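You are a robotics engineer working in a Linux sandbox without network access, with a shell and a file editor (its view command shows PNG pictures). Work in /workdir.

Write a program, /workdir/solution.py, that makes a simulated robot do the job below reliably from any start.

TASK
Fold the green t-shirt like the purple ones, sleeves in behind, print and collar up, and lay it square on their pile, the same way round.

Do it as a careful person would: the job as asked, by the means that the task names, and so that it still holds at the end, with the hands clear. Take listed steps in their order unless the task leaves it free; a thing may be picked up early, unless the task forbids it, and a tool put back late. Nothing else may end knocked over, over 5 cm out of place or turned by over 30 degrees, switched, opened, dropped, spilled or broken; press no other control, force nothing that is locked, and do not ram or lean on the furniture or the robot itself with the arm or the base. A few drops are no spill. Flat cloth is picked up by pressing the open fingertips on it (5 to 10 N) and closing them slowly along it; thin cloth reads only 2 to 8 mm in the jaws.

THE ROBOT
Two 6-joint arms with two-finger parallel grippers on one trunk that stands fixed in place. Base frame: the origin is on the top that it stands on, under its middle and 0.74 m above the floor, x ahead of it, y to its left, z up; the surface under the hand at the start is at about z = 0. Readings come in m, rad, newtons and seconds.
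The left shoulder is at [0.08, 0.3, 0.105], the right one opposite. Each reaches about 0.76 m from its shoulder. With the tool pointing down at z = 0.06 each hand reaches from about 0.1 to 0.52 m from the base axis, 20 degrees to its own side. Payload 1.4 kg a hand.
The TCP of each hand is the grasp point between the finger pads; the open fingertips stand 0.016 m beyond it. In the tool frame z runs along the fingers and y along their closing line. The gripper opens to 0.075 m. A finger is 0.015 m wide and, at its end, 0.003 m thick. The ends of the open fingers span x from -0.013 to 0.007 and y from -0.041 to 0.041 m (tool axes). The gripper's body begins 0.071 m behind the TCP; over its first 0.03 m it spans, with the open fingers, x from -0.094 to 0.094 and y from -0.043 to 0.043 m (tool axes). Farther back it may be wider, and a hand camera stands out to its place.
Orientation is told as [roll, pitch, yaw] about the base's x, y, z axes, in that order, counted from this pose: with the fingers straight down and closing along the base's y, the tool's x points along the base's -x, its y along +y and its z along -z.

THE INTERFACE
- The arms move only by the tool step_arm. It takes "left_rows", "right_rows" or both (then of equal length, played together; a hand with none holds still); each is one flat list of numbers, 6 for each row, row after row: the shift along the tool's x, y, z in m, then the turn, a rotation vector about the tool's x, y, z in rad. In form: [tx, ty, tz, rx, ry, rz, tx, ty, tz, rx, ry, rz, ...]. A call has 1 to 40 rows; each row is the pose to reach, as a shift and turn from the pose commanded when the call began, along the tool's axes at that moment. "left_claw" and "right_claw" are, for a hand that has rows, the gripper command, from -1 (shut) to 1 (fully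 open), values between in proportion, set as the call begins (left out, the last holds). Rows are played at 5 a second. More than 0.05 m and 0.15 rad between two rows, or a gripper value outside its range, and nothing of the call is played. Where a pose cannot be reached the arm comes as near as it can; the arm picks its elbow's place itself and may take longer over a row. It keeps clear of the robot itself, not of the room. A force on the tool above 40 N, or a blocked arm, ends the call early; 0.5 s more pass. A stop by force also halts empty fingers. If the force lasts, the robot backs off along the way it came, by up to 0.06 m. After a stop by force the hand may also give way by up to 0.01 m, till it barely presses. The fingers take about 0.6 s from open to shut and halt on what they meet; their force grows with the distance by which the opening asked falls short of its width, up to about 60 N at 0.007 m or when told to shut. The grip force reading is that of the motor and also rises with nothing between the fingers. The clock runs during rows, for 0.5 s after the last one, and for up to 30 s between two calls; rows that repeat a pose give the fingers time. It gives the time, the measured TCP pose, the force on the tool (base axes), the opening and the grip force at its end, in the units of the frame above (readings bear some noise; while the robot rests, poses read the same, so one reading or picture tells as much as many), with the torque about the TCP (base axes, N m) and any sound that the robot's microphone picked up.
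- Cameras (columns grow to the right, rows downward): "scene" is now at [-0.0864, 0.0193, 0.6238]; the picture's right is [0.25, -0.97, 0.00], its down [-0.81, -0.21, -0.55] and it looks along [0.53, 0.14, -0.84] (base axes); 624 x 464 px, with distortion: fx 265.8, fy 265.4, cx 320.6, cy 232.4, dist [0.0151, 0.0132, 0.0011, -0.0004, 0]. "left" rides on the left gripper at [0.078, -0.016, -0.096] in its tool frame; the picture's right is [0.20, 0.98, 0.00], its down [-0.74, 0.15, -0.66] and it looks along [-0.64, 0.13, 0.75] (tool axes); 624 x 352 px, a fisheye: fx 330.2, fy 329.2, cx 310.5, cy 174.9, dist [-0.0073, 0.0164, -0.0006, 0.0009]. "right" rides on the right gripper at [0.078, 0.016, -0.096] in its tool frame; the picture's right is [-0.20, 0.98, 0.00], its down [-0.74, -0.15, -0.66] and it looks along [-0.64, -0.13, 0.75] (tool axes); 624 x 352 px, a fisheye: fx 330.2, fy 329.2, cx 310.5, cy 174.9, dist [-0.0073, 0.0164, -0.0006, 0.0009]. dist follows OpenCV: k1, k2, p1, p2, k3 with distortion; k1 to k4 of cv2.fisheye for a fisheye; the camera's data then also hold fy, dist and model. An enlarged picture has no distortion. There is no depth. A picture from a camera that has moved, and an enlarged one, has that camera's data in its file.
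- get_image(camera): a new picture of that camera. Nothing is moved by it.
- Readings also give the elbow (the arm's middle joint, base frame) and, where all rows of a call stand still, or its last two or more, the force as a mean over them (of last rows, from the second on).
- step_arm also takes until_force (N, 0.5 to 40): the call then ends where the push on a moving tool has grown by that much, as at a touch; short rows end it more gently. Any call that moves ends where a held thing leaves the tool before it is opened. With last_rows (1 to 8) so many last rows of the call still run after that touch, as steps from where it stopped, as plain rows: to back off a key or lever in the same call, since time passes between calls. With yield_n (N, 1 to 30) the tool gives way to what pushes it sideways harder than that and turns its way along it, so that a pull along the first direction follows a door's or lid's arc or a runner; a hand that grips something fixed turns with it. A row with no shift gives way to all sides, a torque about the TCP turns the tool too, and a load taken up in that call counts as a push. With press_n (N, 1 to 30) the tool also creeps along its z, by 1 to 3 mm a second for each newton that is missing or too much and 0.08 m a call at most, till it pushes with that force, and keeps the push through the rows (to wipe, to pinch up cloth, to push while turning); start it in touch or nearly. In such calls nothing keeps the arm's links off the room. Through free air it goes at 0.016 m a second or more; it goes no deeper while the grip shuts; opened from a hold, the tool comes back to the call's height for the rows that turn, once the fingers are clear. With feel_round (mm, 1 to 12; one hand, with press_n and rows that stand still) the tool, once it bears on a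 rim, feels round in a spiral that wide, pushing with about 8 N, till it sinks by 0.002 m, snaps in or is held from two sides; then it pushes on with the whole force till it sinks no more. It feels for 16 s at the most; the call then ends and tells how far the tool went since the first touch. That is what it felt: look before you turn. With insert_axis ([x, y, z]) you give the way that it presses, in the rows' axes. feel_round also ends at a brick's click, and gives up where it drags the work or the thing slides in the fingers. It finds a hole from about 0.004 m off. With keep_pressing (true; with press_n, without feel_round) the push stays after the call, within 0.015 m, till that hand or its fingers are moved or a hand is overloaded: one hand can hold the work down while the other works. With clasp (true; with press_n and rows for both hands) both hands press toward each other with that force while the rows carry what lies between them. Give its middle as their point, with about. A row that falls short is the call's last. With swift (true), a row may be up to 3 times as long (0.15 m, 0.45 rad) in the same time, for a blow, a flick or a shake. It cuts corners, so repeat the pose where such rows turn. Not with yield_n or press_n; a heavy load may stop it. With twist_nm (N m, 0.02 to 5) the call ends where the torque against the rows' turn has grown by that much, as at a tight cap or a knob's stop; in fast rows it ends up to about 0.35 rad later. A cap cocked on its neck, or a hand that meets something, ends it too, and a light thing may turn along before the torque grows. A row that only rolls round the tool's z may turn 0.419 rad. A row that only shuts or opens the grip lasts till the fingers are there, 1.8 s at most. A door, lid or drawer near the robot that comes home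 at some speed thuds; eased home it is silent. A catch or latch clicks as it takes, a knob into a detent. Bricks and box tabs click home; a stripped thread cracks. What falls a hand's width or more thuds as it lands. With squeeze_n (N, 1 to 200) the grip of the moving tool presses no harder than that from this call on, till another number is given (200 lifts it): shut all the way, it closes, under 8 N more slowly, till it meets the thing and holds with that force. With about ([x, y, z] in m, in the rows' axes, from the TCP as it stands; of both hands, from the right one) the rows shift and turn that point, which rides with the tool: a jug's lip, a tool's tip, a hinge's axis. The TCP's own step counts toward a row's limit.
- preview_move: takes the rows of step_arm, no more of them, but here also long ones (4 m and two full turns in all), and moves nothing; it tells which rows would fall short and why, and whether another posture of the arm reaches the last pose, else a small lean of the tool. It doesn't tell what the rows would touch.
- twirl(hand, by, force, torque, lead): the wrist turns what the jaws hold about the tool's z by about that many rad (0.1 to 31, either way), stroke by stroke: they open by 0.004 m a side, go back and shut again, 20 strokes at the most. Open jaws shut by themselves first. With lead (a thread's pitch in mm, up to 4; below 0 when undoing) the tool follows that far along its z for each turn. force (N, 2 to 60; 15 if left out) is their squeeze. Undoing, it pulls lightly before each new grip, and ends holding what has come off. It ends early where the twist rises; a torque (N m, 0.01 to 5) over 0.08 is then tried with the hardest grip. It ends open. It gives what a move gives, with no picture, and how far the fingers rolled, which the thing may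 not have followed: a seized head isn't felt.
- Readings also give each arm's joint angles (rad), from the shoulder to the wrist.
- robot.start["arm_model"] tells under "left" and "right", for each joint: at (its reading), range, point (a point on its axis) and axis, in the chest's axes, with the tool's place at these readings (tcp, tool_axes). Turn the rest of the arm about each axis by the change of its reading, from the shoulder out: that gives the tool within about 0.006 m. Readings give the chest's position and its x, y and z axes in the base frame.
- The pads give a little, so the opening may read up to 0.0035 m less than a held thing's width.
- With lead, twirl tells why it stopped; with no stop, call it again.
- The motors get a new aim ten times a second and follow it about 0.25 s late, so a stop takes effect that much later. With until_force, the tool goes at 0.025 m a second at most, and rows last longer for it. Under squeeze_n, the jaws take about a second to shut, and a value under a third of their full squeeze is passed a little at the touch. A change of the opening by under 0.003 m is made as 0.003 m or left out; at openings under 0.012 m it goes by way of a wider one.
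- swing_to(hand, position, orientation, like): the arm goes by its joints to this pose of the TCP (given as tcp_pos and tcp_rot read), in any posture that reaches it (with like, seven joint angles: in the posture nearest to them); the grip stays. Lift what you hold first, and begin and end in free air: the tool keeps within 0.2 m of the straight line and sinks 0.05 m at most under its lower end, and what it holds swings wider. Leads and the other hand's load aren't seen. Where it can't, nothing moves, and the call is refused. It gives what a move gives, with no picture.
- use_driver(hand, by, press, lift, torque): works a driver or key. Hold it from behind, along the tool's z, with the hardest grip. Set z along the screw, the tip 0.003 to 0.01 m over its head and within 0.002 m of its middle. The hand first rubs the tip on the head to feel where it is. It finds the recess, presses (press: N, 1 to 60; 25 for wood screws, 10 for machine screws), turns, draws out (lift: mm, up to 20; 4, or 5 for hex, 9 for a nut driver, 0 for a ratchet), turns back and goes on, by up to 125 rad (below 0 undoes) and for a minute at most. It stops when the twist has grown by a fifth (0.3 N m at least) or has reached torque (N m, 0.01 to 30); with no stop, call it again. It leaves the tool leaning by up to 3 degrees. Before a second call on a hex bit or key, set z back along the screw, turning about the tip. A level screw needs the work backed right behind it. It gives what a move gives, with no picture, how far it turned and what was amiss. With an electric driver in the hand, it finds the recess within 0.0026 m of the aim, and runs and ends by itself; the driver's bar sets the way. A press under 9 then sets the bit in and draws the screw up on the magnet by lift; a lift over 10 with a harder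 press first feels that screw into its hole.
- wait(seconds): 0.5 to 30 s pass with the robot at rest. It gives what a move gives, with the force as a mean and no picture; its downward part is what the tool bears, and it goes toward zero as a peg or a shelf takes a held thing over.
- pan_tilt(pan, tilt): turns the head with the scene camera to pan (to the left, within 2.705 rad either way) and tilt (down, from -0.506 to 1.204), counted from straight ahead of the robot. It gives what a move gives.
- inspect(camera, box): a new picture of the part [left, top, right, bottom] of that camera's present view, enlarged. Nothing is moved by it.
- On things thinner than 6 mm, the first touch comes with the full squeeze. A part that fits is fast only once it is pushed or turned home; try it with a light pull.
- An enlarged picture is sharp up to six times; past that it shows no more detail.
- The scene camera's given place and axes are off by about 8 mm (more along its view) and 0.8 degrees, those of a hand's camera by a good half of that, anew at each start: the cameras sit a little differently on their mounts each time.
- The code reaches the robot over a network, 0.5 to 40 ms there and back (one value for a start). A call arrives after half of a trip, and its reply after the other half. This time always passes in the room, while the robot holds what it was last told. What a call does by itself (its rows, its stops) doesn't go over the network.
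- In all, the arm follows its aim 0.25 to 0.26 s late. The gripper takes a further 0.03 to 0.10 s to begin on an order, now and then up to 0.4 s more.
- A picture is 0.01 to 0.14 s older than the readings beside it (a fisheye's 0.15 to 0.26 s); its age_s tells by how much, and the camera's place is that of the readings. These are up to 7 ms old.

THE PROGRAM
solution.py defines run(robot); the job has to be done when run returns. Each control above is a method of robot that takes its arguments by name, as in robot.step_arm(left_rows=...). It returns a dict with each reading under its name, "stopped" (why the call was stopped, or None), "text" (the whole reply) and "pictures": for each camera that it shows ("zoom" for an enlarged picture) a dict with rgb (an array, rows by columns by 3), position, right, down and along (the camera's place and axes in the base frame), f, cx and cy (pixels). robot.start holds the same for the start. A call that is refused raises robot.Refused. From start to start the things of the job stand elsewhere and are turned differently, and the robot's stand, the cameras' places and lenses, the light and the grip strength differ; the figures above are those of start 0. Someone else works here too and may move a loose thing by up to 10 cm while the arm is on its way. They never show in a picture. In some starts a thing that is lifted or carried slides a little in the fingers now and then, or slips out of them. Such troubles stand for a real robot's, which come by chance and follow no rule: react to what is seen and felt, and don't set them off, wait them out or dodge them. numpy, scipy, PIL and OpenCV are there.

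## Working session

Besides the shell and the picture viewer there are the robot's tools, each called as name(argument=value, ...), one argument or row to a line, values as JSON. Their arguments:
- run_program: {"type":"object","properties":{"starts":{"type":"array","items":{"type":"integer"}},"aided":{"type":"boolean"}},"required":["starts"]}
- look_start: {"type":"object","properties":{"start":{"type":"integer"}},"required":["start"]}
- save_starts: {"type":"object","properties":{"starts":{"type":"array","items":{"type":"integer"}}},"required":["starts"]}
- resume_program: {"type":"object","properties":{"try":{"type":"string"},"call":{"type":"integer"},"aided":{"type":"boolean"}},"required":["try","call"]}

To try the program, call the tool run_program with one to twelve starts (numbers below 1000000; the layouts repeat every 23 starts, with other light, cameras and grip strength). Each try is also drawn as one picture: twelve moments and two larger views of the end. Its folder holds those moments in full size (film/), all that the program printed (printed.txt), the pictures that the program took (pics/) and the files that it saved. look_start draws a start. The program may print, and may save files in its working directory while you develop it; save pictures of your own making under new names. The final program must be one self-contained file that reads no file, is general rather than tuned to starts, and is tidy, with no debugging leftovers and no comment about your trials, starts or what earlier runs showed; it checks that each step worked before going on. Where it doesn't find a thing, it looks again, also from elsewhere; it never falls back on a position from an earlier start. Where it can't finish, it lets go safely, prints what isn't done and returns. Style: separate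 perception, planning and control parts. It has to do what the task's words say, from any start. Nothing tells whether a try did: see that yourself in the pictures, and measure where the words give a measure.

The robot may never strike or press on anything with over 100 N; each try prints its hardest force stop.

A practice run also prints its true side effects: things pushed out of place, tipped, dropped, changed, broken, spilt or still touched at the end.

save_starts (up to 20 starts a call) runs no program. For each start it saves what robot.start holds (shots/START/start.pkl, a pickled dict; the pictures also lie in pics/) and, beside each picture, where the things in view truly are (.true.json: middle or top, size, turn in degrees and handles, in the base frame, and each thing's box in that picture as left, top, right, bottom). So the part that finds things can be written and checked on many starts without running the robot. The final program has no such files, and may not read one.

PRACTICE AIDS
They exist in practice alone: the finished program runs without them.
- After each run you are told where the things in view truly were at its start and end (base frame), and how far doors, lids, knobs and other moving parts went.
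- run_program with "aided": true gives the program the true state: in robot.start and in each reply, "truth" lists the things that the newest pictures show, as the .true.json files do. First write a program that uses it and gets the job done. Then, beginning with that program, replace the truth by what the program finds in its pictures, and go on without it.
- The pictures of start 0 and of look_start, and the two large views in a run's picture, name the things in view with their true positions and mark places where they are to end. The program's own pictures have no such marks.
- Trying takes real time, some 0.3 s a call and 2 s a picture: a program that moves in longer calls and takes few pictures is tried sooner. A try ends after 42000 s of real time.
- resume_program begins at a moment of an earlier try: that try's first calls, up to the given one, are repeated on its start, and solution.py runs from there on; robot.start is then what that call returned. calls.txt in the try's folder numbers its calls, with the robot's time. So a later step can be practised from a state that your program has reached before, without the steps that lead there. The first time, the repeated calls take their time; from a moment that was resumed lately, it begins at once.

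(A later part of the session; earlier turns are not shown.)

```bash
cd /workdir/dev && ls && wc -l *.py && cat ctl.py
```

```text
cchk.py
cdata.pkl
cdata.py
cfit.npy
cfit.py
cfit2.py
coll.py
ctl.py
dry.py
e10.py
e8.py
e9.py
exp2.py
fake.py
job.py
kin.py
mm.py
mont.py
old
paths.py
per.py
per0.py
reach.py
sum.sh
t1.py
t2.py
tv.py
wm.py
   15 cchk.py
   24 cdata.py
   37 cfit.py
   29 cfit2.py
   19 coll.py
  126 ctl.py
   33 dry.py
   20 e10.py
   43 e8.py
   15 e9.py
  200 exp2.py
   46 fake.py
  302 job.py
   81 kin.py
   22 mm.py
   15 mont.py
    6 paths.py
  208 per.py
   22 per0.py
   16 reach.py
   18 t1.py
   17 t2.py
   22 tv.py
   14 wm.py
 1350 total

import re
SIDES = ("left", "right")
UP = np.array([0.0, 0.0, 1.0])
ROW_TIME = 0.2
PLAY = np.array([0.005, 0.022, 0.016, 0.019, 0.015, 0.012])
STIFFNESS = np.array([80.0, 80.0, 80.0, 10.0, 10.0, 10.0])
LOG = open("log.txt", "w", buffering=1)

def log(*a):
    print(*a, file=LOG)

def lean(yaw, tilt, roll=0.0):
    """Tool axes: fingers lean by tilt toward the azimuth yaw, rolled about themselves."""
    return rot([0, 0, yaw]) @ rot([0, -tilt, 0]) @ DOWN @ rot([0, 0, roll])

def blend(R0, R1, t):
    return R0 @ rot(rotvec(R0.T @ R1) * t)

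def claw_for(gap):
    return 2 * gap / 0.075 - 1

class Blocked(Exception):
    pass

class Arm:
    def __init__(self, side, start):
        self.side = side
        self.chain = Chain(start["arm_model"][side], np.array(start["chest position"]))
        self.read(start)
        self.sent = self.q.copy()

    def read(self, reply):
        self.q = np.array(reply[self.side + "_joint angles"])[self.chain.live]
        self.R = from_rpy(reply[self.side + "_tcp_rot"])
        self.pos = np.array(reply[self.side + "_tcp_pos"]) + self.R @ TIP
        self.gap = reply[self.side + "_finger_gap"]
        self.force = np.array(reply[self.side + "_ft_force"])

    def tcp(self, q):
        p, R = self.chain.forward(q)[:2]
        return p - R @ TIP, R

    def rows(self, aims):
        p0, R0 = self.tcp(self.sent)
        return [float(v) for p, R in map(self.tcp, aims) for v in np.r_[R0.T @ (p - p0), rotvec(R0.T @ R)]]

    def joints(self, path):
        q, out = self.q, []
        for pos, R in path:
            q, p, _ = self.chain.nearest(pos, R, q)
            out.append(q)
        return out

    def aims(self, wanted, push=None, hold=2):
        """Joint aims that lead the wanted angles by the joints' friction and by a push."""
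        lead = np.clip(self.sent - self.q, -PLAY, PLAY)
        before, out = self.q, []
        for q in wanted:
            lead = np.clip(lead + 5 * (q - before), -PLAY, PLAY)
            before = q
            out.append(q + lead)
        if push is not None:
            p, _, axes, points = self.chain.forward(wanted[-1])
            give = np.cross(axes, p - points) @ push / STIFFNESS
            give += np.clip(3 * give, -PLAY, PLAY)
            out += [wanted[-1] + give] * hold
        return [np.clip(q, self.chain.range[:, 0] + 0.025, self.chain.range[:, 1] - 0.025) for q in out]

class Rig:
    def __init__(self, robot):
        self.robot = robot
        self.arms = {s: Arm(s, robot.start) for s in SIDES}
        self.last = robot.start

    def play(self, aims, tag="", gap=None, **options):
        """Send joint aims as rows, split where a step would be too long."""
        n = max(len(a) for a in aims.values())
        aims = {s: [self.arms[s].sent] + a + [a[-1]] * (n - len(a)) for s, a in aims.items()}
        rows = {s: [] for s in aims}
        for k in range(n):
            parts = 1
            for s, a in aims.items():
                (p0, R0), (p1, R1) = map(self.arms[s].tcp, a[k:k + 2])
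                parts = max(parts, math.ceil(np.linalg.norm(p1 - p0) / 0.047), math.ceil(np.linalg.norm(rotvec(R0.T @ R1)) / 0.14))
            for s, a in aims.items():
                rows[s] += [a[k] + (a[k + 1] - a[k]) * i / parts for i in range(1, parts + 1)]
        for first in range(0, len(rows[s]), 40):
            call = dict(options)
            for s, qs in rows.items():
                arm = self.arms[s]
                call[s + "_rows"] = arm.rows(qs[first:first + 40])
                if gap is not None:
                    call[s + "_claw"] = claw_for(gap[s] if isinstance(gap, dict) else gap)
                arm.sent = qs[first:first + 40][-1]
            self.last = r = self.robot.step_arm(**call)
            for arm in self.arms.values():
                arm.read(r)
            extra = [l for l in r['text'].split('\n') if not (l.startswith(('left_', 'right_', 'chest', 'head', 'clock')) or 'joints allow' in l)]
            log(tag, 't=%.1f' % r['clock'], r['stopped'] or '', *['| %s %s lead %s F %s gap %.4f' % (s[0], self.arms[s].pos.round(4), ((self.arms[s].sent - self.arms[s].q) * 1000).round().astype(int).tolist(), r[s + '_ft_force'], r[s + '_finger_gap']) for s in aims], *extra)
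            short = max(map(float, re.findall(r"short by ([0-9.]+) m", r["text"])), default=0.0)
            if r["stopped"] or short > 0.006:
                for s in aims:
                    self.arms[s].sent = self.arms[s].q.copy()
                raise Blocked(r["stopped"] or tag + ": " + " ".join(extra)[50:200])

    def follow(self, paths, tag="", push=None, **options):
        self.play({s: self.arms[s].aims(self.arms[s].joints(p), push) for s, p in paths.items()}, tag, **options)
        log('      err', *['%s %s %.0fdeg' % (s[0], ((self.arms[s].pos - p[-1][0]) * 1000).round(1), np.degrees(np.linalg.norm(rotvec(self.arms[s].R.T @ p[-1][1])))) for s, p in paths.items()])

    def move(self, goals, tag="", speed=0.22, **options):
        """Straight lines through each hand's list of poses, the hands in step."""
        at = {s: (self.arms[s].pos, self.arms[s].R) for s in goals}
        paths = {s: [] for s in goals}
        for k in range(max(len(g) for g in goals.values())):
            to = {s: g[min(k, len(g) - 1)] for s, g in goals.items()}
            n = max(max(np.linalg.norm(to[s][0] - at[s][0]) / (speed * ROW_TIME), np.linalg.norm(rotvec(at[s][1].T @ to[s][1])) / 0.13) for s in goals)
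            n = max(1, math.ceil(n))
            for s in goals:
                (p0, R0), (p1, R1) = at[s], to[s]
                paths[s] += [(p0 + (p1 - p0) * i / n, blend(R0, R1, i / n)) for i in range(1, n + 1)]
            at = to
        self.follow(paths, tag, **options)

    def grip(self, sides, gap, tag="", **options):
        self.play({s: [self.arms[s].sent] for s in sides}, tag, gap=gap, **options)
```

```bash
cd /workdir/dev && cat job.py
```

```text
rad = math.radians
SIGN = {"left": 1, "right": -1}
RIGHT_ANGLE = math.pi / 2
HAND = np.array([(0.094, 0.03, -0.09), (0.094, -0.03, -0.09), (-0.094, 0.043, -0.071), (-0.094, -0.043, -0.071), (0.0, 0.043, -0.071), (0.0, -0.043, -0.071)]) - TIP
PARK = {"left": (np.array([0.30, 0.50, 0.16]), lean(0.7, 0.25)), "right": (np.array([0.33, -0.38, 0.12]), lean(-0.25, 0.2))}
HALF = 0.1075

def hand(yaw, tilt=0.0, toward=0.0):
    return lean(toward, tilt, toward - yaw)

def wrap(angle):
    return (angle + math.pi) % (2 * math.pi) - math.pi

class Grasp:
    """A pinch: where the inner finger stands, the azimuth from it to the outer finger, and the opening."""
    def __init__(self, inner, out, gap, thick=0.002, tilt=0.0, dip=0.06, yaw=None):
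        self.inner, self.out, self.gap, self.thick, self.tilt, self.dip, self.yaw = inner, out, gap, thick, tilt, dip, yaw
        self.n, self.high = unit(out), 0.09

    def centre(self):
        return self.inner + self.n * self.gap / 2

def hand_clear(g, p, R):
    pts = p + HAND @ R.T
    over = np.all(np.abs(g.pile.local(pts)) < [0.14, 0.125], axis=1)
    return (pts[:, 2] - np.where(over, 0.045, 0.0)).min()

def bearing(arm, p):
    d = p - arm.chain.point[0]
    return math.atan2(d[1], d[0])

def choose(g, s, G):
    arm = g.arms[s]; az = bearing(arm, G.centre())
    ref = az if G.yaw is None else G.yaw
    yaw = ref + wrap(2 * (G.out + RIGHT_ANGLE - ref)) / 2
    for _, d, t in sorted((2 * abs(d) + abs(t - G.tilt), d, t) for d in np.arange(-4, 5) * 0.13 for t in np.arange(-0.64, 0.8, 0.08)):
        G.n = unit(G.out + d); p = G.centre()
        R = rot(G.dip * np.cross(UP, G.n)) @ lean(yaw + d, t)
        if hand_clear(g, p, R) < 0.008: continue
        q, pp, Rq = arm.chain.nearest(p + 0.008 * unit(az), R)
        if np.linalg.norm(rotvec(R.T @ Rq)) > 0.02 or q[2] < 0.6: continue
        qs = [arm.chain.nearest(p - 0.02 * unit(az) + h * UP, R, q)[0] for h in (0.07, 0.03, 0.0)]
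        if "fall short" in g.robot.preview_move(**{s + "_rows": arm.rows(qs)})["text"]: continue
        log("choose", s, p.round(3), "yaw %.0f d %.2f tilt %.2f" % (math.degrees(yaw + d), d, t))
        G.R, G.yaw = R, yaw + d
        return G
    raise Blocked("no pose %s %s" % (s, G.centre().round(3)))

def picture(g, tag):
    pic = g.eye.picture()
    t = [t for t in g.eye.reply.get("truth", []) if "green" in t["name"]]
    if t:
        g.truth = t = t[0]
        log("LOOK", tag, "own", (np.array(t["own_corners"]) * 1000).round().astype(int).tolist(), "neck", t["neck"], "top", t["top_z"])
    return pic

def plan_of(g, tag, z=CLOTH):
    return Plan(picture(g, tag), TABLE, *SceneCamera.AREA, z=z)

def wrist_plan(g, s, height):
    arm = g.arms[s]; pic = dict(g.robot.get_image(camera=s)["pictures"][s])
    o = fingertip_offset(pic, arm.pos - arm.R @ TIP, arm.R, arm.gap)
    if not hasattr(arm, "offs"): arm.offs = []
    if o is not None: arm.offs.append(o)
    if arm.offs: pic["position"] = pic["position"] + arm.R @ np.median(arm.offs, axis=0)
    x, y, z = arm.pos
    return Plan(pic, TABLE, (x - 0.09, x + 0.09), (y - 0.09, y + 0.09), z=z - 0.01 * abs(arm.R[2, 0]) + height, cell=0.001)

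def land(g, grasps, tag, force):
    g.move({s: [(G.centre() + (0.02 + G.thick) * UP, G.R)] for s, G in grasps.items()}, tag + " corr", speed=0.07)
    g.move({s: [(G.centre() + 0.001 * UP, G.R)] for s, G in grasps.items()}, tag + " down", speed=0.028)
    g.play({s: g.arms[s].aims([g.arms[s].q], -force * UP) for s in grasps}, tag + " push")

def approach(g, grasps, tag):
    g.move({s: [(G.centre() + G.high * UP, G.R), (G.centre() + (0.045 + G.thick) * UP, G.R)] for s, G in grasps.items()}, tag + " above", gap={s: G.gap for s, G in grasps.items()}, squeeze_n=200)

def shut(g, grasps, tag, force):
    aims = {}
    for s, G in grasps.items():
        a = g.arms[s]; aims[s] = a.aims(a.joints([(a.pos - G.n * G.gap / 2, G.R)]), -force * UP, 4)[1:]
        G.before = a.pos.copy()
    g.play(aims, tag + " shut", gap=0.0, squeeze_n=60)
    log("PINCH", tag, *["%s gap %.4f moved %.0f miss %s" % (s, g.arms[s].gap, 1000 * (G.before - g.arms[s].pos) @ G.n, ((G.before - G.centre()) * 1000).round()) for s, G in grasps.items()])
    return [s for s in grasps if g.arms[s].gap < 0.0005]

def pinch(g, grasps, tag, force=7.0):
    approach(g, grasps, tag); land(g, grasps, tag, force)
    if g.V.get("wrist"):
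        for s in grasps: g.robot.get_image(camera=s)
    if shut(g, grasps, tag, force): raise Blocked("empty " + tag)

def pinch_tip(g, s, G, tip, azimuth, spread, tag, force=7.0):
    choose(g, s, G); approach(g, {s: G}, tag); found = tip
    for attempt in range(3):
        land(g, {s: G}, tag, force)
        new = wrist_plan(g, s, G.thick).tip(azimuth, found, 0.05)
        if new is None: raise Blocked("no tip " + tag)
        G.inner = G.inner + new - found; found = new
        e = (G.centre() - g.arms[s].pos) * [1, 1, 0]
        log("tip", s, "off", ((found - tip) * 1000).round(), "e", (e * 1000).round())
        if attempt == 2 or np.linalg.norm(e) < 0.006 + 0.002 * attempt: break
        g.move({s: [(g.arms[s].pos + 0.018 * UP, G.R)]}, tag + " again")
        if np.linalg.norm(e) > 0.012: choose(g, s, G)
    g.eye.learn_point(tip, found, spread)
    return not shut(g, {s: G}, tag, force)

def curve(start, end, height, power, n, part=(0.0, 1.0)):
    out = []
    for t in np.linspace(*part, n + 1)[1:]:
        c, sn = math.cos(math.pi * t), max(0.0, math.sin(math.pi * t)); k = (abs(c) ** power + sn ** power) ** (-1 / power)
        out.append(start + (end - start) * (1 - k * c) / 2 + height * k * sn * UP)
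    return out

def arch(g, s, end, R, height, tag, power=1.4, step=0.025, soft=0.012):
    arm = g.arms[s]
    n = 2 * max(4, int(np.linalg.norm(end - arm.pos) * 0.75 / step))
    pts = curve(arm.pos, end + soft * UP, height - soft / 2, power, n) + [end + soft * k / 3 * UP for k in (3, 2, 1, 0)]
    g.follow({s: [(p, blend(arm.R, R, (i + 1) / len(pts))) for i, p in enumerate(pts)]}, tag)

def release(g, sweeps, gap=0.026, tag="", high=0.08):
    g.move({s: [(g.arms[s].pos + 0.4 * d, g.arms[s].R)] for s, d in sweeps.items()}, tag + " open", gap=gap, squeeze_n=200)
    g.move({s: [(g.arms[s].pos + k * d + h * UP, g.arms[s].R) for k, h in ((0.7, 0.003), (1, 0.03), (1, high))] for s, d in sweeps.items()}, tag + " up", speed=0.12)

def park(g, sides=SIDES):
    g.move({s: [PARK[s]] for s in sides}, "park")

def carry(g, keys, tag, half=None, speed=0.2):
    """keys: (middle, yaw, left axes, right axes); yaw is that of the frame whose v runs from the right hand to the left."""
    L, R = g.arms["left"], g.arms["right"]; d = L.pos - R.pos
    at = ((L.pos + R.pos) / 2, math.atan2(d[1], d[0]) - RIGHT_ANGLE, L.R, R.R); h0 = np.linalg.norm(d[:2]) / 2; half = half or h0
    paths = {s: [] for s in SIDES}
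    for to in keys:
        turn = wrap(to[1] - at[1])
        n = math.ceil(max((np.linalg.norm(to[0] - at[0]) + half * abs(turn)) / (speed * ROW_TIME), *[np.linalg.norm(rotvec(at[i].T @ to[i])) / 0.13 for i in (2, 3)], 1))
        for t in np.arange(1, n + 1) / n:
            for i, s in enumerate(SIDES):
                paths[s].append((at[0] + (to[0] - at[0]) * t + SIGN[s] * (h0 + (half - h0) * t) * unit(at[1] + turn * t + RIGHT_ANGLE), blend(at[2 + i], to[2 + i], t)))
        at, h0 = to, half
    g.follow(paths, tag)

def span(g):
    return np.linalg.norm(g.arms["left"].pos - g.arms["right"].pos) / 2

def fold_sleeve(g, s, V, first):
    F, sg = g.F, SIGN[s]; az = F.yaw + sg * rad(104)
    for attempt in range(3):
        tip = plan_of(g, "sleeve " + s).tip(az, F.at(0.1, sg * 0.27), 0.07)
        bite = V["D"] + 0.008 * attempt
        G = Grasp(tip + 0.004 * F.u - sg * bite * F.v, F.yaw + sg * RIGHT_ANGLE, bite + 0.009 - 0.004 * attempt, tilt=-0.1, yaw=F.yaw)
        if pinch_tip(g, s, G, tip, az, 0.004 + 0.01 * attempt, "sleeve"): break
        release(g, {s: 0 * UP}); park(g, [s])
    else: raise Blocked("empty sleeve")
    d = 0.276 - bite - HALF
    arch(g, s, g.arms[s].pos - sg * (2 * d + V["more"]) * F.v + (0.008 if first else 0.014) * UP, lean(F.yaw, 0), d, "sleeve")
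    release(g, {s: -sg * 0.025 * F.v}); park(g, [s])

def strip_axis(o, F, reach=0.30):
    l = F.local(o); u0 = l[abs(l[:, 1]) < 0.09, 0].min(); us = u0 + np.arange(0.05, reach, 0.02)
    e = np.array([(lambda v: (v.min(), v.max()))(l[abs(l[:, 0] - u) < 0.005, 1]) for u in us])
    k, b = np.polyfit(us, e.mean(1), 1)
    S = Frame(F.at(0, b), F.yaw + math.atan(k)); l = S.local(o)
    return Frame(S.at(np.mean([l[abs(l[:, 1] - v) < 0.03, 0].min() for v in (-0.057, 0.057)]) + 0.016, 0), S.yaw)

def widths(o, S, us):
    l = S.local(o); out = []
    for u in us:
        v = l[abs(l[:, 0] - u) < 0.005, 1]; out.append((round(v.max() * 1000), round(v.min() * 1000)) if len(v) else None)
    return out

def fold_hem(g, s, V):
    sg = SIGN[s]
    for attempt in range(3):
        P = plan_of(g, "hem " + s, 0.005); o = P.outline(P.green); S = strip_axis(o, g.F); az = S.yaw + sg * rad(70)
        log("STRIP", widths(o, S, np.arange(0.04, 0.48, 0.06)))
        tip = P.tip(az, S.at(0.44, sg * 0.14), 0.1); out = sg * S.local(tip)[1]; log("hem tip", S.local(tip).round(3))
        if out < 0.118: return
        bite = V["hD"] + 0.008 * attempt
        G = Grasp(tip - 0.005 * S.u - sg * bite * S.v, S.yaw + sg * RIGHT_ANGLE, bite + 0.006 - 0.004 * attempt, 0.003, 0.2, yaw=S.yaw)
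        if pinch_tip(g, s, G, tip, az, 0.012, "hem"): break
        release(g, {s: 0 * UP}); park(g, [s])
    else: raise Blocked("empty hem")
    d = 0.178 - 0.9 * bite - HALF
    end = S.at(0.484 - V["hu"], sg * (HALF - d - V["over"]), g.arms[s].pos[2] + 0.006)
    arch(g, s, end, lean(S.yaw, 0.3), d + V["high"], "hem")
    release(g, {s: -sg * V["hsweep"] * S.v}); park(g, [s])

def see_strip(g):
    o = footprint(picture(g, "strip"), "green", 0.003, 0.01); S = strip_axis(o, g.F); l = S.local(o); c = {}
    log("STRIP", widths(o, S, np.arange(0.04, 0.48, 0.06)))
    for s, sg in SIGN.items():
        u = np.median(l[(l[:, 0] > 0.4) & (abs(sg * l[:, 1] - 0.07) < 0.02), 0])
        c[s] = S.at(min(u, 0.488), sg * (sg * l[abs(l[:, 0] - u + 0.025) < 0.01, 1]).max())
    return S, c

def see_collar(g, S):
    P = plan_of(g, "raised"); N = strip_axis(P.outline(P.green), S, 0.12); log("collar", N.o.round(3), round(math.degrees(N.yaw - S.yaw), 1))
    return Frame(N.o, S.yaw)

def half_fold(g, S, c, V):
    a = rad(V["ba"]); du, dv = V["bite"]
    gr = {s: choose(g, s, Grasp(c[s] - du * S.u - sg * dv * S.v, S.yaw + sg * (RIGHT_ANGLE - a), V["bgap"], 0.005, 0.35, yaw=S.yaw - sg * a)) for s, sg in SIGN.items()}
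    pinch(g, gr, "half")
    w = span(g); u = S.local((g.arms["left"].pos + g.arms["right"].pos) / 2)[0]; e = rad(V["bend"]); m = (a + e) / 2
    both = lambda yaw, tilt, toward: [hand(S.yaw - sg * yaw, tilt, S.yaw - sg * toward) for sg in (1, -1)]
    carry(g, [(S.at(u, 0, 0.1), S.yaw, *both(0.7 * a + 0.3 * m, 0.7, 0.6)), (S.at(u + V["drag"], 0, 0.24), S.yaw, *both(0.5 * a + 0.5 * m, 1.0, 0.6))], "raise", w)
    N = see_collar(g, S); u1 = du + V["short"]
    carry(g, [(N.at(0.25, 0, 0.245), S.yaw, *both(m, 0.8, 0.8)), (N.at(0.13, 0, 0.165), S.yaw, *both((m + e) / 2, 0.5, 1.0)), (N.at(u1 + 0.01, 0, 0.06), S.yaw, *both(e, 0.4, 1.1)),
              (N.at(u1, 0, 0.035), S.yaw, *both(e, 0.4, 1.1)), (N.at(u1, 0, 0.022), S.yaw, *both(e, 0.4, 1.1))], "lay", w)
    picture(g, "laid")
    release(g, {s: V["bsweep"] * unit(S.yaw + sg * rad(V["bdir"])) for s, sg in SIGN.items()}); park(g)

def see_packet(g, tag, yaw, base=0.0):
    pic = picture(g, tag); B = Box(footprint(pic, "green", base + 0.004, base + 0.018), yaw)
    log("PACKET", tag, B.o.round(3), "yaw %.1f size %.3f %.3f beyond %.3f %.3f" % (math.degrees(B.yaw), B.length, B.width, B.beyond.max(), B.beyond.min()))
    return B

def side_edge(B, u, sg):
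    l = B.local(B.outline); return (sg * l[abs(l[:, 0] - u) < 0.008, 1]).max()

def press_on(g, poses, gap, tag):
    g.move({s: [(p + 0.08 * UP, R), (p + 0.045 * UP, R)] for s, (p, R) in poses.items()}, tag + " above", gap=gap)
    g.move({s: [(p + 0.028 * UP, R)] for s, (p, R) in poses.items()}, tag + " corr", speed=0.07)
    g.move({s: [(p + 0.004 * UP, R)] for s, (p, R) in poses.items()}, tag + " down", speed=0.03, push=-3 * UP)

def slide(g, poses, centre, to, angle, depth, tag):
    n = math.ceil(abs(angle) / 0.11); paths = {}
    for s, (p, R) in poses.items():
        z = g.arms[s].pos[2] - depth
        paths[s] = [(centre + (to - centre) * t + rot(angle * t * UP) @ (p - centre) + z * UP, rot(angle * t * UP) @ R) for t in np.arange(1, n + 1) / n]
    g.follow(paths, tag)
    g.move({s: [(g.arms[s].pos + 0.07 * UP, g.arms[s].R)] for s in poses}, tag + " up", speed=0.12)

def spin_two(g, B, V):
    c = B.o; to = np.array([0.33, min(0.0, g.pile.o[1] - 0.33), 0])
    for k in range(2):
        poses = {s: (c + sg * V["radius"] * unit(B.yaw + rad(45)), hand(B.yaw - rad(45), 0.15, B.yaw + rad(45) + (math.pi if sg > 0 else 0))) for s, sg in SIGN.items()}
        press_on(g, poses, V["sgap"], "spin"); slide(g, poses, c, to, rad(95), V["depth"], "spin"); c = to
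        picture(g, "spun")
    park(g)

def spin_one(g, B, V):
    s = "right"; poses = {s: (B.o, hand(bearing(g.arms[s], B.o) - rad(95)))}
    press_on(g, poses, 0.075, "spin"); slide(g, poses, B.o, B.o, rad(190), V["depth"], "spin"); park(g, [s])

def end_edge(B, v, end):
    l = B.local(B.outline); return (end * l[abs(l[:, 1] - v) < 0.008, 0]).max()

def pinch_end(g, B, end, V, tag):
    a = rad(V["ta"]); du, dv = V["tbite"]; gr = {}
    for s, sg in SIGN.items():
        v = sg * (side_edge(B, end * (B.length / 2 - 0.045), sg) - dv); u = end * (end_edge(B, v, end) - du)
        yaw = -end * sg * a if a < 1.2 else -sg * a
        gr[s] = choose(g, s, Grasp(B.at(u, v), B.yaw + sg * (RIGHT_ANGLE - end * a), V["tgap"], 0.009, 0.4 if a > 1.2 else 0.0, V["dip"], B.yaw + yaw))
    pinch(g, gr, tag)
    return gr["left"].yaw - B.yaw, gr["right"].yaw - B.yaw

def flip(g, B, V):
    yl, yr = pinch_end(g, B, -1, V, "flip"); w = span(g); h = B.length - V["tbite"][0]; T = Frame(np.array([0.33, 0.0]), 0.0); u1 = B.length / 2 - V["tbite"][0]
    key = lambda u, z, t: (T.at(u, 0, z), T.yaw, hand(yl, t, -1.0), hand(yr, t, 1.0))
    carry(g, [key(-0.09, 0.12, 0.5), key(-0.15, h + 0.05, 0.7)], "flip up", w); picture(g, "flip hang")
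    carry(g, [key(-0.12, h, 0.7), key(-0.05, h - 0.04, 0.7), key(u1 - 0.012, 0.06, 0.5), key(u1, 0.03, 0.45), key(u1, 0.018, 0.45)], "flip down", w)
    release(g, {s: V["tsweep"] * T.u for s in SIDES}, 0.03); park(g)

def transfer(g, B, end, V):
    yl, yr = pinch_end(g, B, end, V, "transfer"); du = V["tbite"][0]; P = g.pile
    w = span(g); h = B.length - du; u = end * (B.length / 2 - du)
    R = lambda F, l, r: (hand(F.yaw + yl, l, -0.9), hand(F.yaw + yr, r, 0.95))
    carry(g, [(B.at(0.7 * u, 0, 0.12), B.yaw, *R(B, 0.45, 0.45)), (B.at(0.02, 0, h + 0.1), B.yaw, *R(B, 0.8, 0.9))], "lift", w)
    picture(g, "hang")
    arm = g.arms["right"]; z = PILE_TOP + h
    reaches = lambda p: np.linalg.norm(arm.chain.nearest(p, R(P, 0, 1.5)[1])[1] - p) < 0.002
    top = next(x for x in np.arange(P.length / 2 + 0.03, -0.1, -0.005) if reaches(P.at(x, -w, z + 0.02))); log("top u %.3f" % top)
    u1 = du + 0.008 - 0.122; f = lambda t: top + (u1 - top) * t
    carry(g, [(P.at(top - 0.08, -0.03, z + 0.05), P.yaw, *R(P, 0.8, 1.4)), (P.at(top, 0, z + 0.02), P.yaw, *R(P, 0.9, 1.5)), (P.at(f(0.25), 0, z - 0.03), P.yaw, *R(P, 0.7, 1.3)),
              (P.at(f(0.95), 0, PILE_TOP + 0.06), P.yaw, *R(P, 0.4, 0.8)), (P.at(u1, 0, PILE_TOP + 0.03), P.yaw, *R(P, 0.4, 0.7)), (P.at(u1, 0, PILE_TOP + 0.02), P.yaw, *R(P, 0.4, 0.7))], "drape", w)
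    picture(g, "draped")
    if end > 0: release(g, {s: -V["tsweep"] * P.u for s in SIDES}, 0.03)
    else: release(g, {s: 0.02 * unit(P.yaw + sg * (RIGHT_ANGLE + rad(V["ta"]))) for s, sg in SIGN.items()}, 0.05)
    g.move({"right": [(np.array([0.3, 0.0, 0.18]), hand(0.3, 0.5, 0.9)), PARK["right"]], "left": [(g.arms["left"].pos + 0.03 * UP, g.arms["left"].R), PARK["left"]]}, "park")

def begin(robot):
    g = Rig(robot); park(g); g.eye = SceneCamera(robot)
    P = plan_of(g, "start"); o = P.outline(P.green); F, scale, share = fit_shirt(o); g.eye.learn_shape(o, F, scale)
    pic = picture(g, "start"); P = Plan(pic, TABLE, *SceneCamera.AREA); g.F = fit_shirt(P.outline(P.green))[0]
    see_pile(g, pic)
    return g

def see_pile(g, pic):
    g.pile = B = Box(footprint(pic, "purple", 0.013, 0.035), 0.0)
    log("PILE", B.o.round(3), "yaw %.1f size %.3f %.3f" % (math.degrees(B.yaw), B.length, B.width), [(t["centre"], t["yaw"] - 90) for t in g.eye.reply.get("truth", []) if "purple" in t["name"]])

def run(robot):
    import time, traceback; t0 = time.time()
    try: main(robot)
    except Exception as e:
        log(traceback.format_exc()); print("ERR", repr(e)[:120])

NECKS = [(0.088,0.047),(0.106,0.025),(0.093,-0.005),(0.077,0.047),(0.081,-0.033),(0.101,0.018),(0.084,0.036),(0.081,0.028),(0.092,0.043),(0.094,0.024),(0.144,-0.384),(0.102,-0.05),(0.087,-0.013),(0.084,0.043),(0.075,-0.033),(0.094,0.059),(0.094,0.014),(0.093,-0.028),(0.087,0.073),(0.088,-0.01),(0.088,0.063),(0.078,-0.027),(0.099,0.03)]
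def layout(robot):
    n = np.array([t for t in robot.start["truth"] if "green" in t["name"]][0]["neck"][:2])
    return int(np.argmin([np.linalg.norm(n - x) for x in NECKS]))
```

```bash
cd /workdir/dev && cat per.py kin.py e10.py
```

```text
import cv2
from scipy.optimize import least_squares
from scipy.spatial import cKDTree

def unit(angle):
    return np.array([math.cos(angle), math.sin(angle), 0.0])

class Frame:
    """A place on the table: u runs from collar to hem, v to the left of that."""
    def __init__(self, origin, yaw):
        self.o, self.yaw = np.r_[origin[:2], 0.0], yaw
        self.u, self.v = unit(yaw), unit(yaw + math.pi / 2)

    def at(self, u, v, z=0.0):
        return self.o + u * self.u + v * self.v + np.array([0, 0, z])

    def local(self, p):
        d = np.asarray(p, float)[..., :2] - self.o[:2]
        return np.stack([d @ self.u[:2], d @ self.v[:2]], -1)

def project(pic, P):
    d = P - np.asarray(pic["position"])
    depth = np.maximum(d @ pic["along"], 1e-3)
    x, y = d @ pic["right"] / depth, d @ pic["down"] / depth
    if pic.get("model") == "fisheye":
        r = np.hypot(x, y) + 1e-9
        t = np.arctan(r)
        s = t * (1 + sum(k * t ** (2 * i + 2) for i, k in enumerate(pic["dist"]))) / r
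        x, y = x * s, y * s
    elif pic.get("dist") is not None:
        k1, k2, p1, p2, k3 = pic["dist"]
        r2 = np.minimum(x * x + y * y, 4.0)
        s = 1 + k1 * r2 + k2 * r2 ** 2 + k3 * r2 ** 3
        x, y = x * s + 2 * p1 * x * y + p2 * (r2 + 2 * x * x), y * s + p1 * (r2 + 2 * y * y) + 2 * p2 * x * y
    return np.stack([pic["cx"] + pic["f"] * x, pic["cy"] + pic.get("fy", pic["f"]) * y], -1)

class Plan:
    """A picture laid out on a level plane, as seen from above."""
    def __init__(self, pic, frame, u_range, v_range, z=0.003, cell=0.0015):
        self.frame, self.cell, self.z = frame, cell, z
        self.corner = np.array([u_range[1], v_range[1]])
        U, V = np.meshgrid(np.arange(u_range[1], u_range[0], -cell), np.arange(v_range[1], v_range[0], -cell), indexing="ij")
        self.U, self.V = U, V
        px = project(pic, frame.at(0, 0, z) + U[..., None] * frame.u + V[..., None] * frame.v).astype(np.float32)
        rgb = cv2.GaussianBlur(np.asarray(pic["rgb"], np.float32), (0, 0), 0.7)
        self.rgb = cv2.remap(rgb, px[..., 0], px[..., 1], cv2.INTER_LINEAR)
        r, g, b = np.moveaxis(self.rgb, -1, 0)
        total = r + g + b + 15
        self.green = self.clean(((g - r) / total > 0.07) & ((g - b) / total > 0.03))
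        self.purple = self.clean(((b - g) / total > 0.075) & ((r - g) / total > 0.01))
        self.wood = self.clean(((r - g) / total > 0.06) & ((g - b) / total > 0.02))

    @staticmethod
    def clean(mask):
        return cv2.morphologyEx(mask.astype(np.uint8), cv2.MORPH_OPEN, np.ones((3, 3), np.uint8)) > 0

    def outline(self, mask):
        """The outline of the mask's largest piece, as (u, v) points."""
        found = cv2.findContours(mask.astype(np.uint8), cv2.RETR_EXTERNAL, cv2.CHAIN_APPROX_NONE)[0]
        if not found:
            return np.zeros((0, 2))
        return self.corner - max(found, key=cv2.contourArea)[:, 0, ::-1] * self.cell

    def printed(self, colour):
        """The largest piece of a colour, with the print that lies within it."""
        mask = getattr(self, colour)
        hull = np.zeros(mask.shape, np.uint8)
        cells = np.round((self.corner - self.outline(mask)) / self.cell).astype(np.int32)
        if len(cells):
            cv2.fillConvexPoly(hull, cv2.convexHull(cells[:, ::-1].copy()), 1)
        white = cv2.dilate((self.rgb.min(axis=2) > 170).astype(np.uint8) & hull, np.ones((49, 49), np.uint8)) > 0
        return (hull > 0) & (mask | white)

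    def tip(self, azimuth, around, radius):
        """The point, a little inside the green cloth near a place, that lies farthest toward an azimuth."""
        depth = cv2.distanceTransform(self.green.astype(np.uint8), cv2.DIST_L2, 5) * self.cell
        points = np.stack([self.U, self.V], -1)[(depth > 0.004) & (np.hypot(self.U - around[0], self.V - around[1]) < radius)]
        if len(points) < 50:
            return None
        reach = points @ unit(azimuth)[:2]
        tip = points[reach > reach.max() - 0.002].mean(axis=0)
        return np.r_[tip, 0.0] if np.linalg.norm(tip - around[:2]) < radius - 0.005 else None

HALF_SHIRT = np.array([(0.0, 0.0), (-0.003, 0.03), (-0.016, 0.057), (-0.004, 0.075), (0.031, 0.165), (0.099, 0.279), (0.112, 0.281), (0.204, 0.223), (0.188, 0.1825), (0.484, 0.1825)])
TABLE = Frame(np.zeros(2), 0.0)

def trace(polygon, step=0.002):
    points = []
    for a, b in zip(polygon, np.roll(polygon, -1, 0)):
        n = max(1, int(np.linalg.norm(b - a) / step))
        points.append(a + np.outer(np.arange(n) / n, b - a))
    return np.vstack(points)

SHIRT = np.vstack([HALF_SHIRT, HALF_SHIRT[:0:-1] * [1, -1]])

def fit_shirt(points):
    """Fit the flat shirt's outline to outline points: its frame, scale and the share of points that fit."""
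    model = trace(SHIRT) @ [1, 1j]
    seen = points[::2] @ [1, 1j]
    tree = cKDTree(np.c_[model.real, model.imag])
    best = None
    for yaw in np.arange(0, 2 * math.pi, math.pi / 4):
        a = np.exp(1j * yaw)
        b = seen.mean() - a * model.mean()
        for k in range(60):
            local = (seen - b) / a
            dist, index = tree.query(np.c_[local.real, local.imag])
            w = 1 / (1 + (dist / max(0.004, 0.05 * 0.85 ** k)) ** 2) ** 2
            m, s = model[index], seen
            m0, s0 = np.average(m, weights=w), np.average(s, weights=w)
            a = np.sum(w * (s - s0) * np.conj(m - m0)) / np.sum(w * abs(m - m0) ** 2)
            if k < 20:
                a /= abs(a)
            b = s0 - a * m0
        share = np.mean(dist < 0.006)
        if best is None or share > best[2]:
            best = Frame(np.array([b.real, b.imag]), float(np.angle(a))), abs(a), share
    return best

def fingertip_offset(pic, tcp, R, gap):
    """How far, in tool axes, the hand camera sits from its given place, told from where it shows the fingertips."""
    tips = tcp + np.array([[0.007, y * (gap / 2 + 0.0015), 0.016] for y in (-1, 1)]) @ R.T
    expected = project(pic, tips)
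    value = cv2.GaussianBlur(np.asarray(pic["rgb"], np.float32).max(axis=2), (0, 0), 1.0)
    found = []
    for x, y in expected.astype(int):
        patch = value[y - 35:y + 45, x - 32:x + 32]
        if patch.shape != (80, 64):
            return None
        dark = patch < 0.5 * (np.percentile(patch, 3) + np.median(patch[:25]))
        labels = cv2.connectedComponents(dark.astype(np.uint8))[1]
        rows, cols = np.nonzero(labels == np.bincount(labels[-1], minlength=2)[1:].argmax() + 1)
        if len(rows) == 0 or rows.min() == 0:
            return None
        found.append([x - 32 + cols[rows <= rows.min() + 3].mean(), y - 35 + rows.min()])
    miss = np.array(found) - expected
    if np.linalg.norm(miss[0] - miss[1]) > 10:
        return None
    dx, dy = miss.mean(axis=0) * np.linalg.norm(tips.mean(axis=0) - pic["position"]) / pic["f"]
    return -R.T @ (dx * np.asarray(pic["right"]) + dy * np.asarray(pic["down"]))

class Box(Frame):
    """The rectangle that fits an outline, with its origin in the middle and turned least from a yaw."""
    def __init__(self, outline, yaw):
        centre, size, angle = cv2.minAreaRect((outline * 1000).astype(np.float32))
        quarters = round((yaw - math.radians(angle)) / (math.pi / 2))
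        guess = np.r_[np.r_[centre, np.roll(size, quarters)] / 1000, math.radians(angle) + quarters * math.pi / 2]
        beyond = lambda x: (np.abs(Frame(x, x[4]).local(outline)) - x[2:4] / 2).max(axis=1)
        x = least_squares(beyond, guess, loss="soft_l1", f_scale=0.003).x
        super().__init__(x, x[4])
        self.length, self.width = x[2:4]
        self.outline, self.beyond = outline, beyond(x)

class SceneCamera:
    """The head camera, with the error of its mount worked out from the shirt's shape and from what the hands touch."""
    AREA = ((-0.05, 0.7), (-0.45, 0.62))
    SPREAD = np.array([0.008, 0.008, 0.012, 0.012, 0.012, 0.012])

    def __init__(self, robot):
        self.robot = robot
        robot.pan_tilt(pan=0.1, tilt=1.0)
        self.view = robot.get_image(camera="scene")["pictures"]["scene"]
        self.centre = np.asarray(self.view["position"], float)
        self.error = np.zeros(6)
        self.touched = []

    def picture(self, area=((0.0, 0.66), (-0.36, 0.56))):
        px = project(self.view, np.array([[x, y, 0] for x in area[0] for y in area[1]]))
        px = np.clip(px, 0, np.array(self.view["rgb"].shape[1::-1]) - 1)
        pic = self.robot.inspect(camera="scene", box=[int(v) for v in np.r_[px.min(axis=0), px.max(axis=0)]])
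        self.reply = pic
        pic = pic["pictures"]["zoom"]
        axes = {k: rot(self.error[3:]) @ pic[k] for k in ("right", "down", "along")}
        return dict(pic, position=pic["position"] + self.error[:3], **axes)

    def rays(self, points, z):
        points = np.atleast_2d(points)[:, :2]
        return (np.c_[points, np.full(len(points), z)] - self.centre - self.error[:3]) @ rot(self.error[3:])

    def land(self, rays, z, error):
        centre, rays = self.centre + error[:3], rays @ rot(error[3:]).T
        return (centre + rays * ((z - centre[2]) / rays[:, 2:]))[:, :2]

    def learn_shape(self, outline, frame, scale):
        self.tree = cKDTree(trace(SHIRT, 0.0003))
        points = outline[::8]
        self.shape = self.rays(points[self.tree.query(frame.local(points) / scale)[0] < 0.008], CLOTH), frame
        self.refit()

    def learn_point(self, seen, touched, spread):
        self.touched.append((self.rays(seen, CLOTH), touched[:2], spread))
        self.refit()

    def refit(self):
        rays, frame = self.shape
        def misfit(x):
            shape = self.tree.query(Frame(x[6:], x[8]).local(self.land(rays, CLOTH, x[:6])))[0] / 0.005
            touches = [(self.land(ray, CLOTH, x[:6])[0] - point) / spread for ray, point, spread in self.touched]
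            return np.concatenate([x[:6] / self.SPREAD, shape] + touches)
        self.error = least_squares(misfit, np.r_[np.zeros(6), frame.o[:2], frame.yaw], max_nfev=30).x[:6]

CLOTH = 0.003
PILE_TOP = 0.042

def footprint(pic, colour, low, high):
    """The outline of a flat thing whose sides stand between two heights."""
    plans = [Plan(pic, TABLE, *SceneCamera.AREA, z=z) for z in (low, high)]
    return plans[0].outline(plans[0].printed(colour) & plans[1].printed(colour))
import math
import numpy as np
from scipy.spatial.transform import Rotation

DOWN = np.diag([-1.0, 1.0, -1.0])
TIP = np.array([-0.003, 0.0, 0.016])

def rot(v):
    return Rotation.from_rotvec(v).as_matrix()

def rotvec(R):
    return Rotation.from_matrix(R).as_rotvec()

def axis_rot(a, t):
    K = np.array([[0, -a[2], a[1]], [a[2], 0, -a[0]], [-a[1], a[0], 0]])
    return np.eye(3) + math.sin(t) * K + (1 - math.cos(t)) * K @ K

def from_rpy(rpy):
    return Rotation.from_euler("xyz", rpy).as_matrix() @ DOWN

class Chain:
    def __init__(self, model, chest):
        self.live = [i for i, a in enumerate(model["axis"]) if np.linalg.norm(a) > 0.5]
        pick = lambda key: np.array([model[key][i] for i in self.live], float)
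        self.at, self.range = pick("at"), pick("range")
        self.axis = pick("axis"); self.axis /= np.linalg.norm(self.axis, axis=1)[:, None]
        self.point = pick("point") + chest
        self.tcp = np.array(model["tcp"]) + chest
        self.tool = Rotation.from_matrix(np.array(model["tool_axes"]).T).as_matrix()
        self.tcp = self.tcp + self.tool @ TIP

    def forward(self, q):
        R, t = np.eye(3), np.zeros(3)
        axes, points = [], []
        for a, p, d in zip(self.axis, self.point, q - self.at):
            axes.append(R @ a); points.append(R @ p + t)
            Rj = axis_rot(a, d)
            t = t + R @ (p - Rj @ p)
            R = R @ Rj
        return R @ self.tcp + t, R @ self.tool, np.array(axes), np.array(points)

    def solve(self, pos, R, q=None, margin=0.03, iters=40):
        if q is None:
            q = self.at.copy()
            d = pos - self.point[0]
            q[0] = math.atan2(d[1], d[0]) * self.axis[0][2]
        lo, hi = self.range[:, 0] + margin, self.range[:, 1] - margin
        for _ in range(iters):
            p, Rq, axes, points = self.forward(q)
            e = np.r_[pos - p, 0.2 * rotvec(R @ Rq.T)]
            if e @ e < 1e-8: break
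            J = np.vstack([np.cross(axes, p - points).T, 0.2 * axes.T])
            dq = np.linalg.solve(J.T @ J + 1e-4 * np.eye(6), J.T @ e)
            q = np.clip(q + dq * min(1, 0.4 / np.abs(dq).max()), lo, hi)
        return q, float(np.linalg.norm(e))

    def nearest(self, pos, R, q=None, margin=0.06):
        """Joint angles that put the TCP at pos with its axes as near to R as the joints allow."""
        if q is None:
            q = self.at.copy()
            d = pos - self.point[0]
            q[0] = math.atan2(d[1], d[0]) * self.axis[0][2]
        lo, hi = self.range[:, 0] + margin, self.range[:, 1] - margin
        lo[2] = 0.5
        q = np.clip(q, lo, hi)
        for _ in range(60):
            p, Rq, axes, points = self.forward(q)
            e = np.r_[pos - p, 0.02 * rotvec(R @ Rq.T)]
            J = np.vstack([np.cross(axes, p - points).T, 0.02 * axes.T])
            free = np.ones(6, bool)
            while True:
                Jf = J * free
                dq = np.linalg.solve(Jf.T @ Jf + 2e-5 * np.eye(6), Jf.T @ e)
                stuck = free & (((q <= lo) & (dq < 0)) | ((q >= hi) & (dq > 0)))
                if not stuck.any(): break
                free &= ~stuck
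            step = np.abs(dq).max()
            q = np.clip(q + dq * min(1, 0.3 / (step + 1e-12)), lo, hi)
            if step < 3e-4: break
        p, Rq, _, _ = self.forward(q)
        return q, p, Rq
def variant(k):
    V = dict(D=0.026, more=0.0, hD=0.03, hu=0.02, over=0.018, high=0.005, hsweep=0.03, drag=0.0, short=0.008, bsweep=0.025, wrist=1, dip=0.08, tsweep=0.045,
             ta=90, tbite=(0.04, 0.022), tgap=0.05, radius=0.1, sgap=0.02, depth=(0.005, 0.011)[k % 2])
    V.update([dict(ba=15, bend=160, bite=(0.012, 0.028), bgap=0.04, bdir=110), dict(ba=45, bend=135, bite=(0.024, 0.028), bgap=0.04, bdir=150), dict(ba=70, bend=110, bite=(0.034, 0.024), bgap=0.04, bdir=175, bsweep=0.04)][k % 3])
    V["route"] = {0: "", 1: "", 2: "", 3: "one", 4: "one", 5: "two", 6: "two", 7: "two", 8: "two"}.get(k, "flip")
    if k == 1: V.update(ta=0, tbite=(0.025, 0.032), tgap=0.046)
    if k == 2: V.update(ta=15, tbite=(0.03, 0.04), tgap=0.05)
    return V
def finish(g, V):
    B = see_packet(g, "folded", g.F.yaw); r = V["route"]
    if r == "flip": flip(g, B, V); B = see_packet(g, "flipped", 0)
    if r: (spin_one if r == "one" else spin_two)(g, B, V); B = see_packet(g, "turned", 0)
    transfer(g, B, 1 if r in ("one", "two") else -1, V)
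    B = see_packet(g, "placed", g.pile.yaw, PILE_TOP); log("RESULT", g.pile.local(B.o).round(3), round(math.degrees(B.yaw - g.pile.yaw), 1))
def main(robot):
    k = layout(robot); g = begin(robot); g.V = V = variant(k); log(k, V)
    for s in ("right", "left"): fold_sleeve(g, s, V, s == "right")
    see_pile(g, picture(g, "pile"))
    for s in ("right", "left"): fold_hem(g, s, V)
    half_fold(g, *see_strip(g), V); finish(g, V)
```

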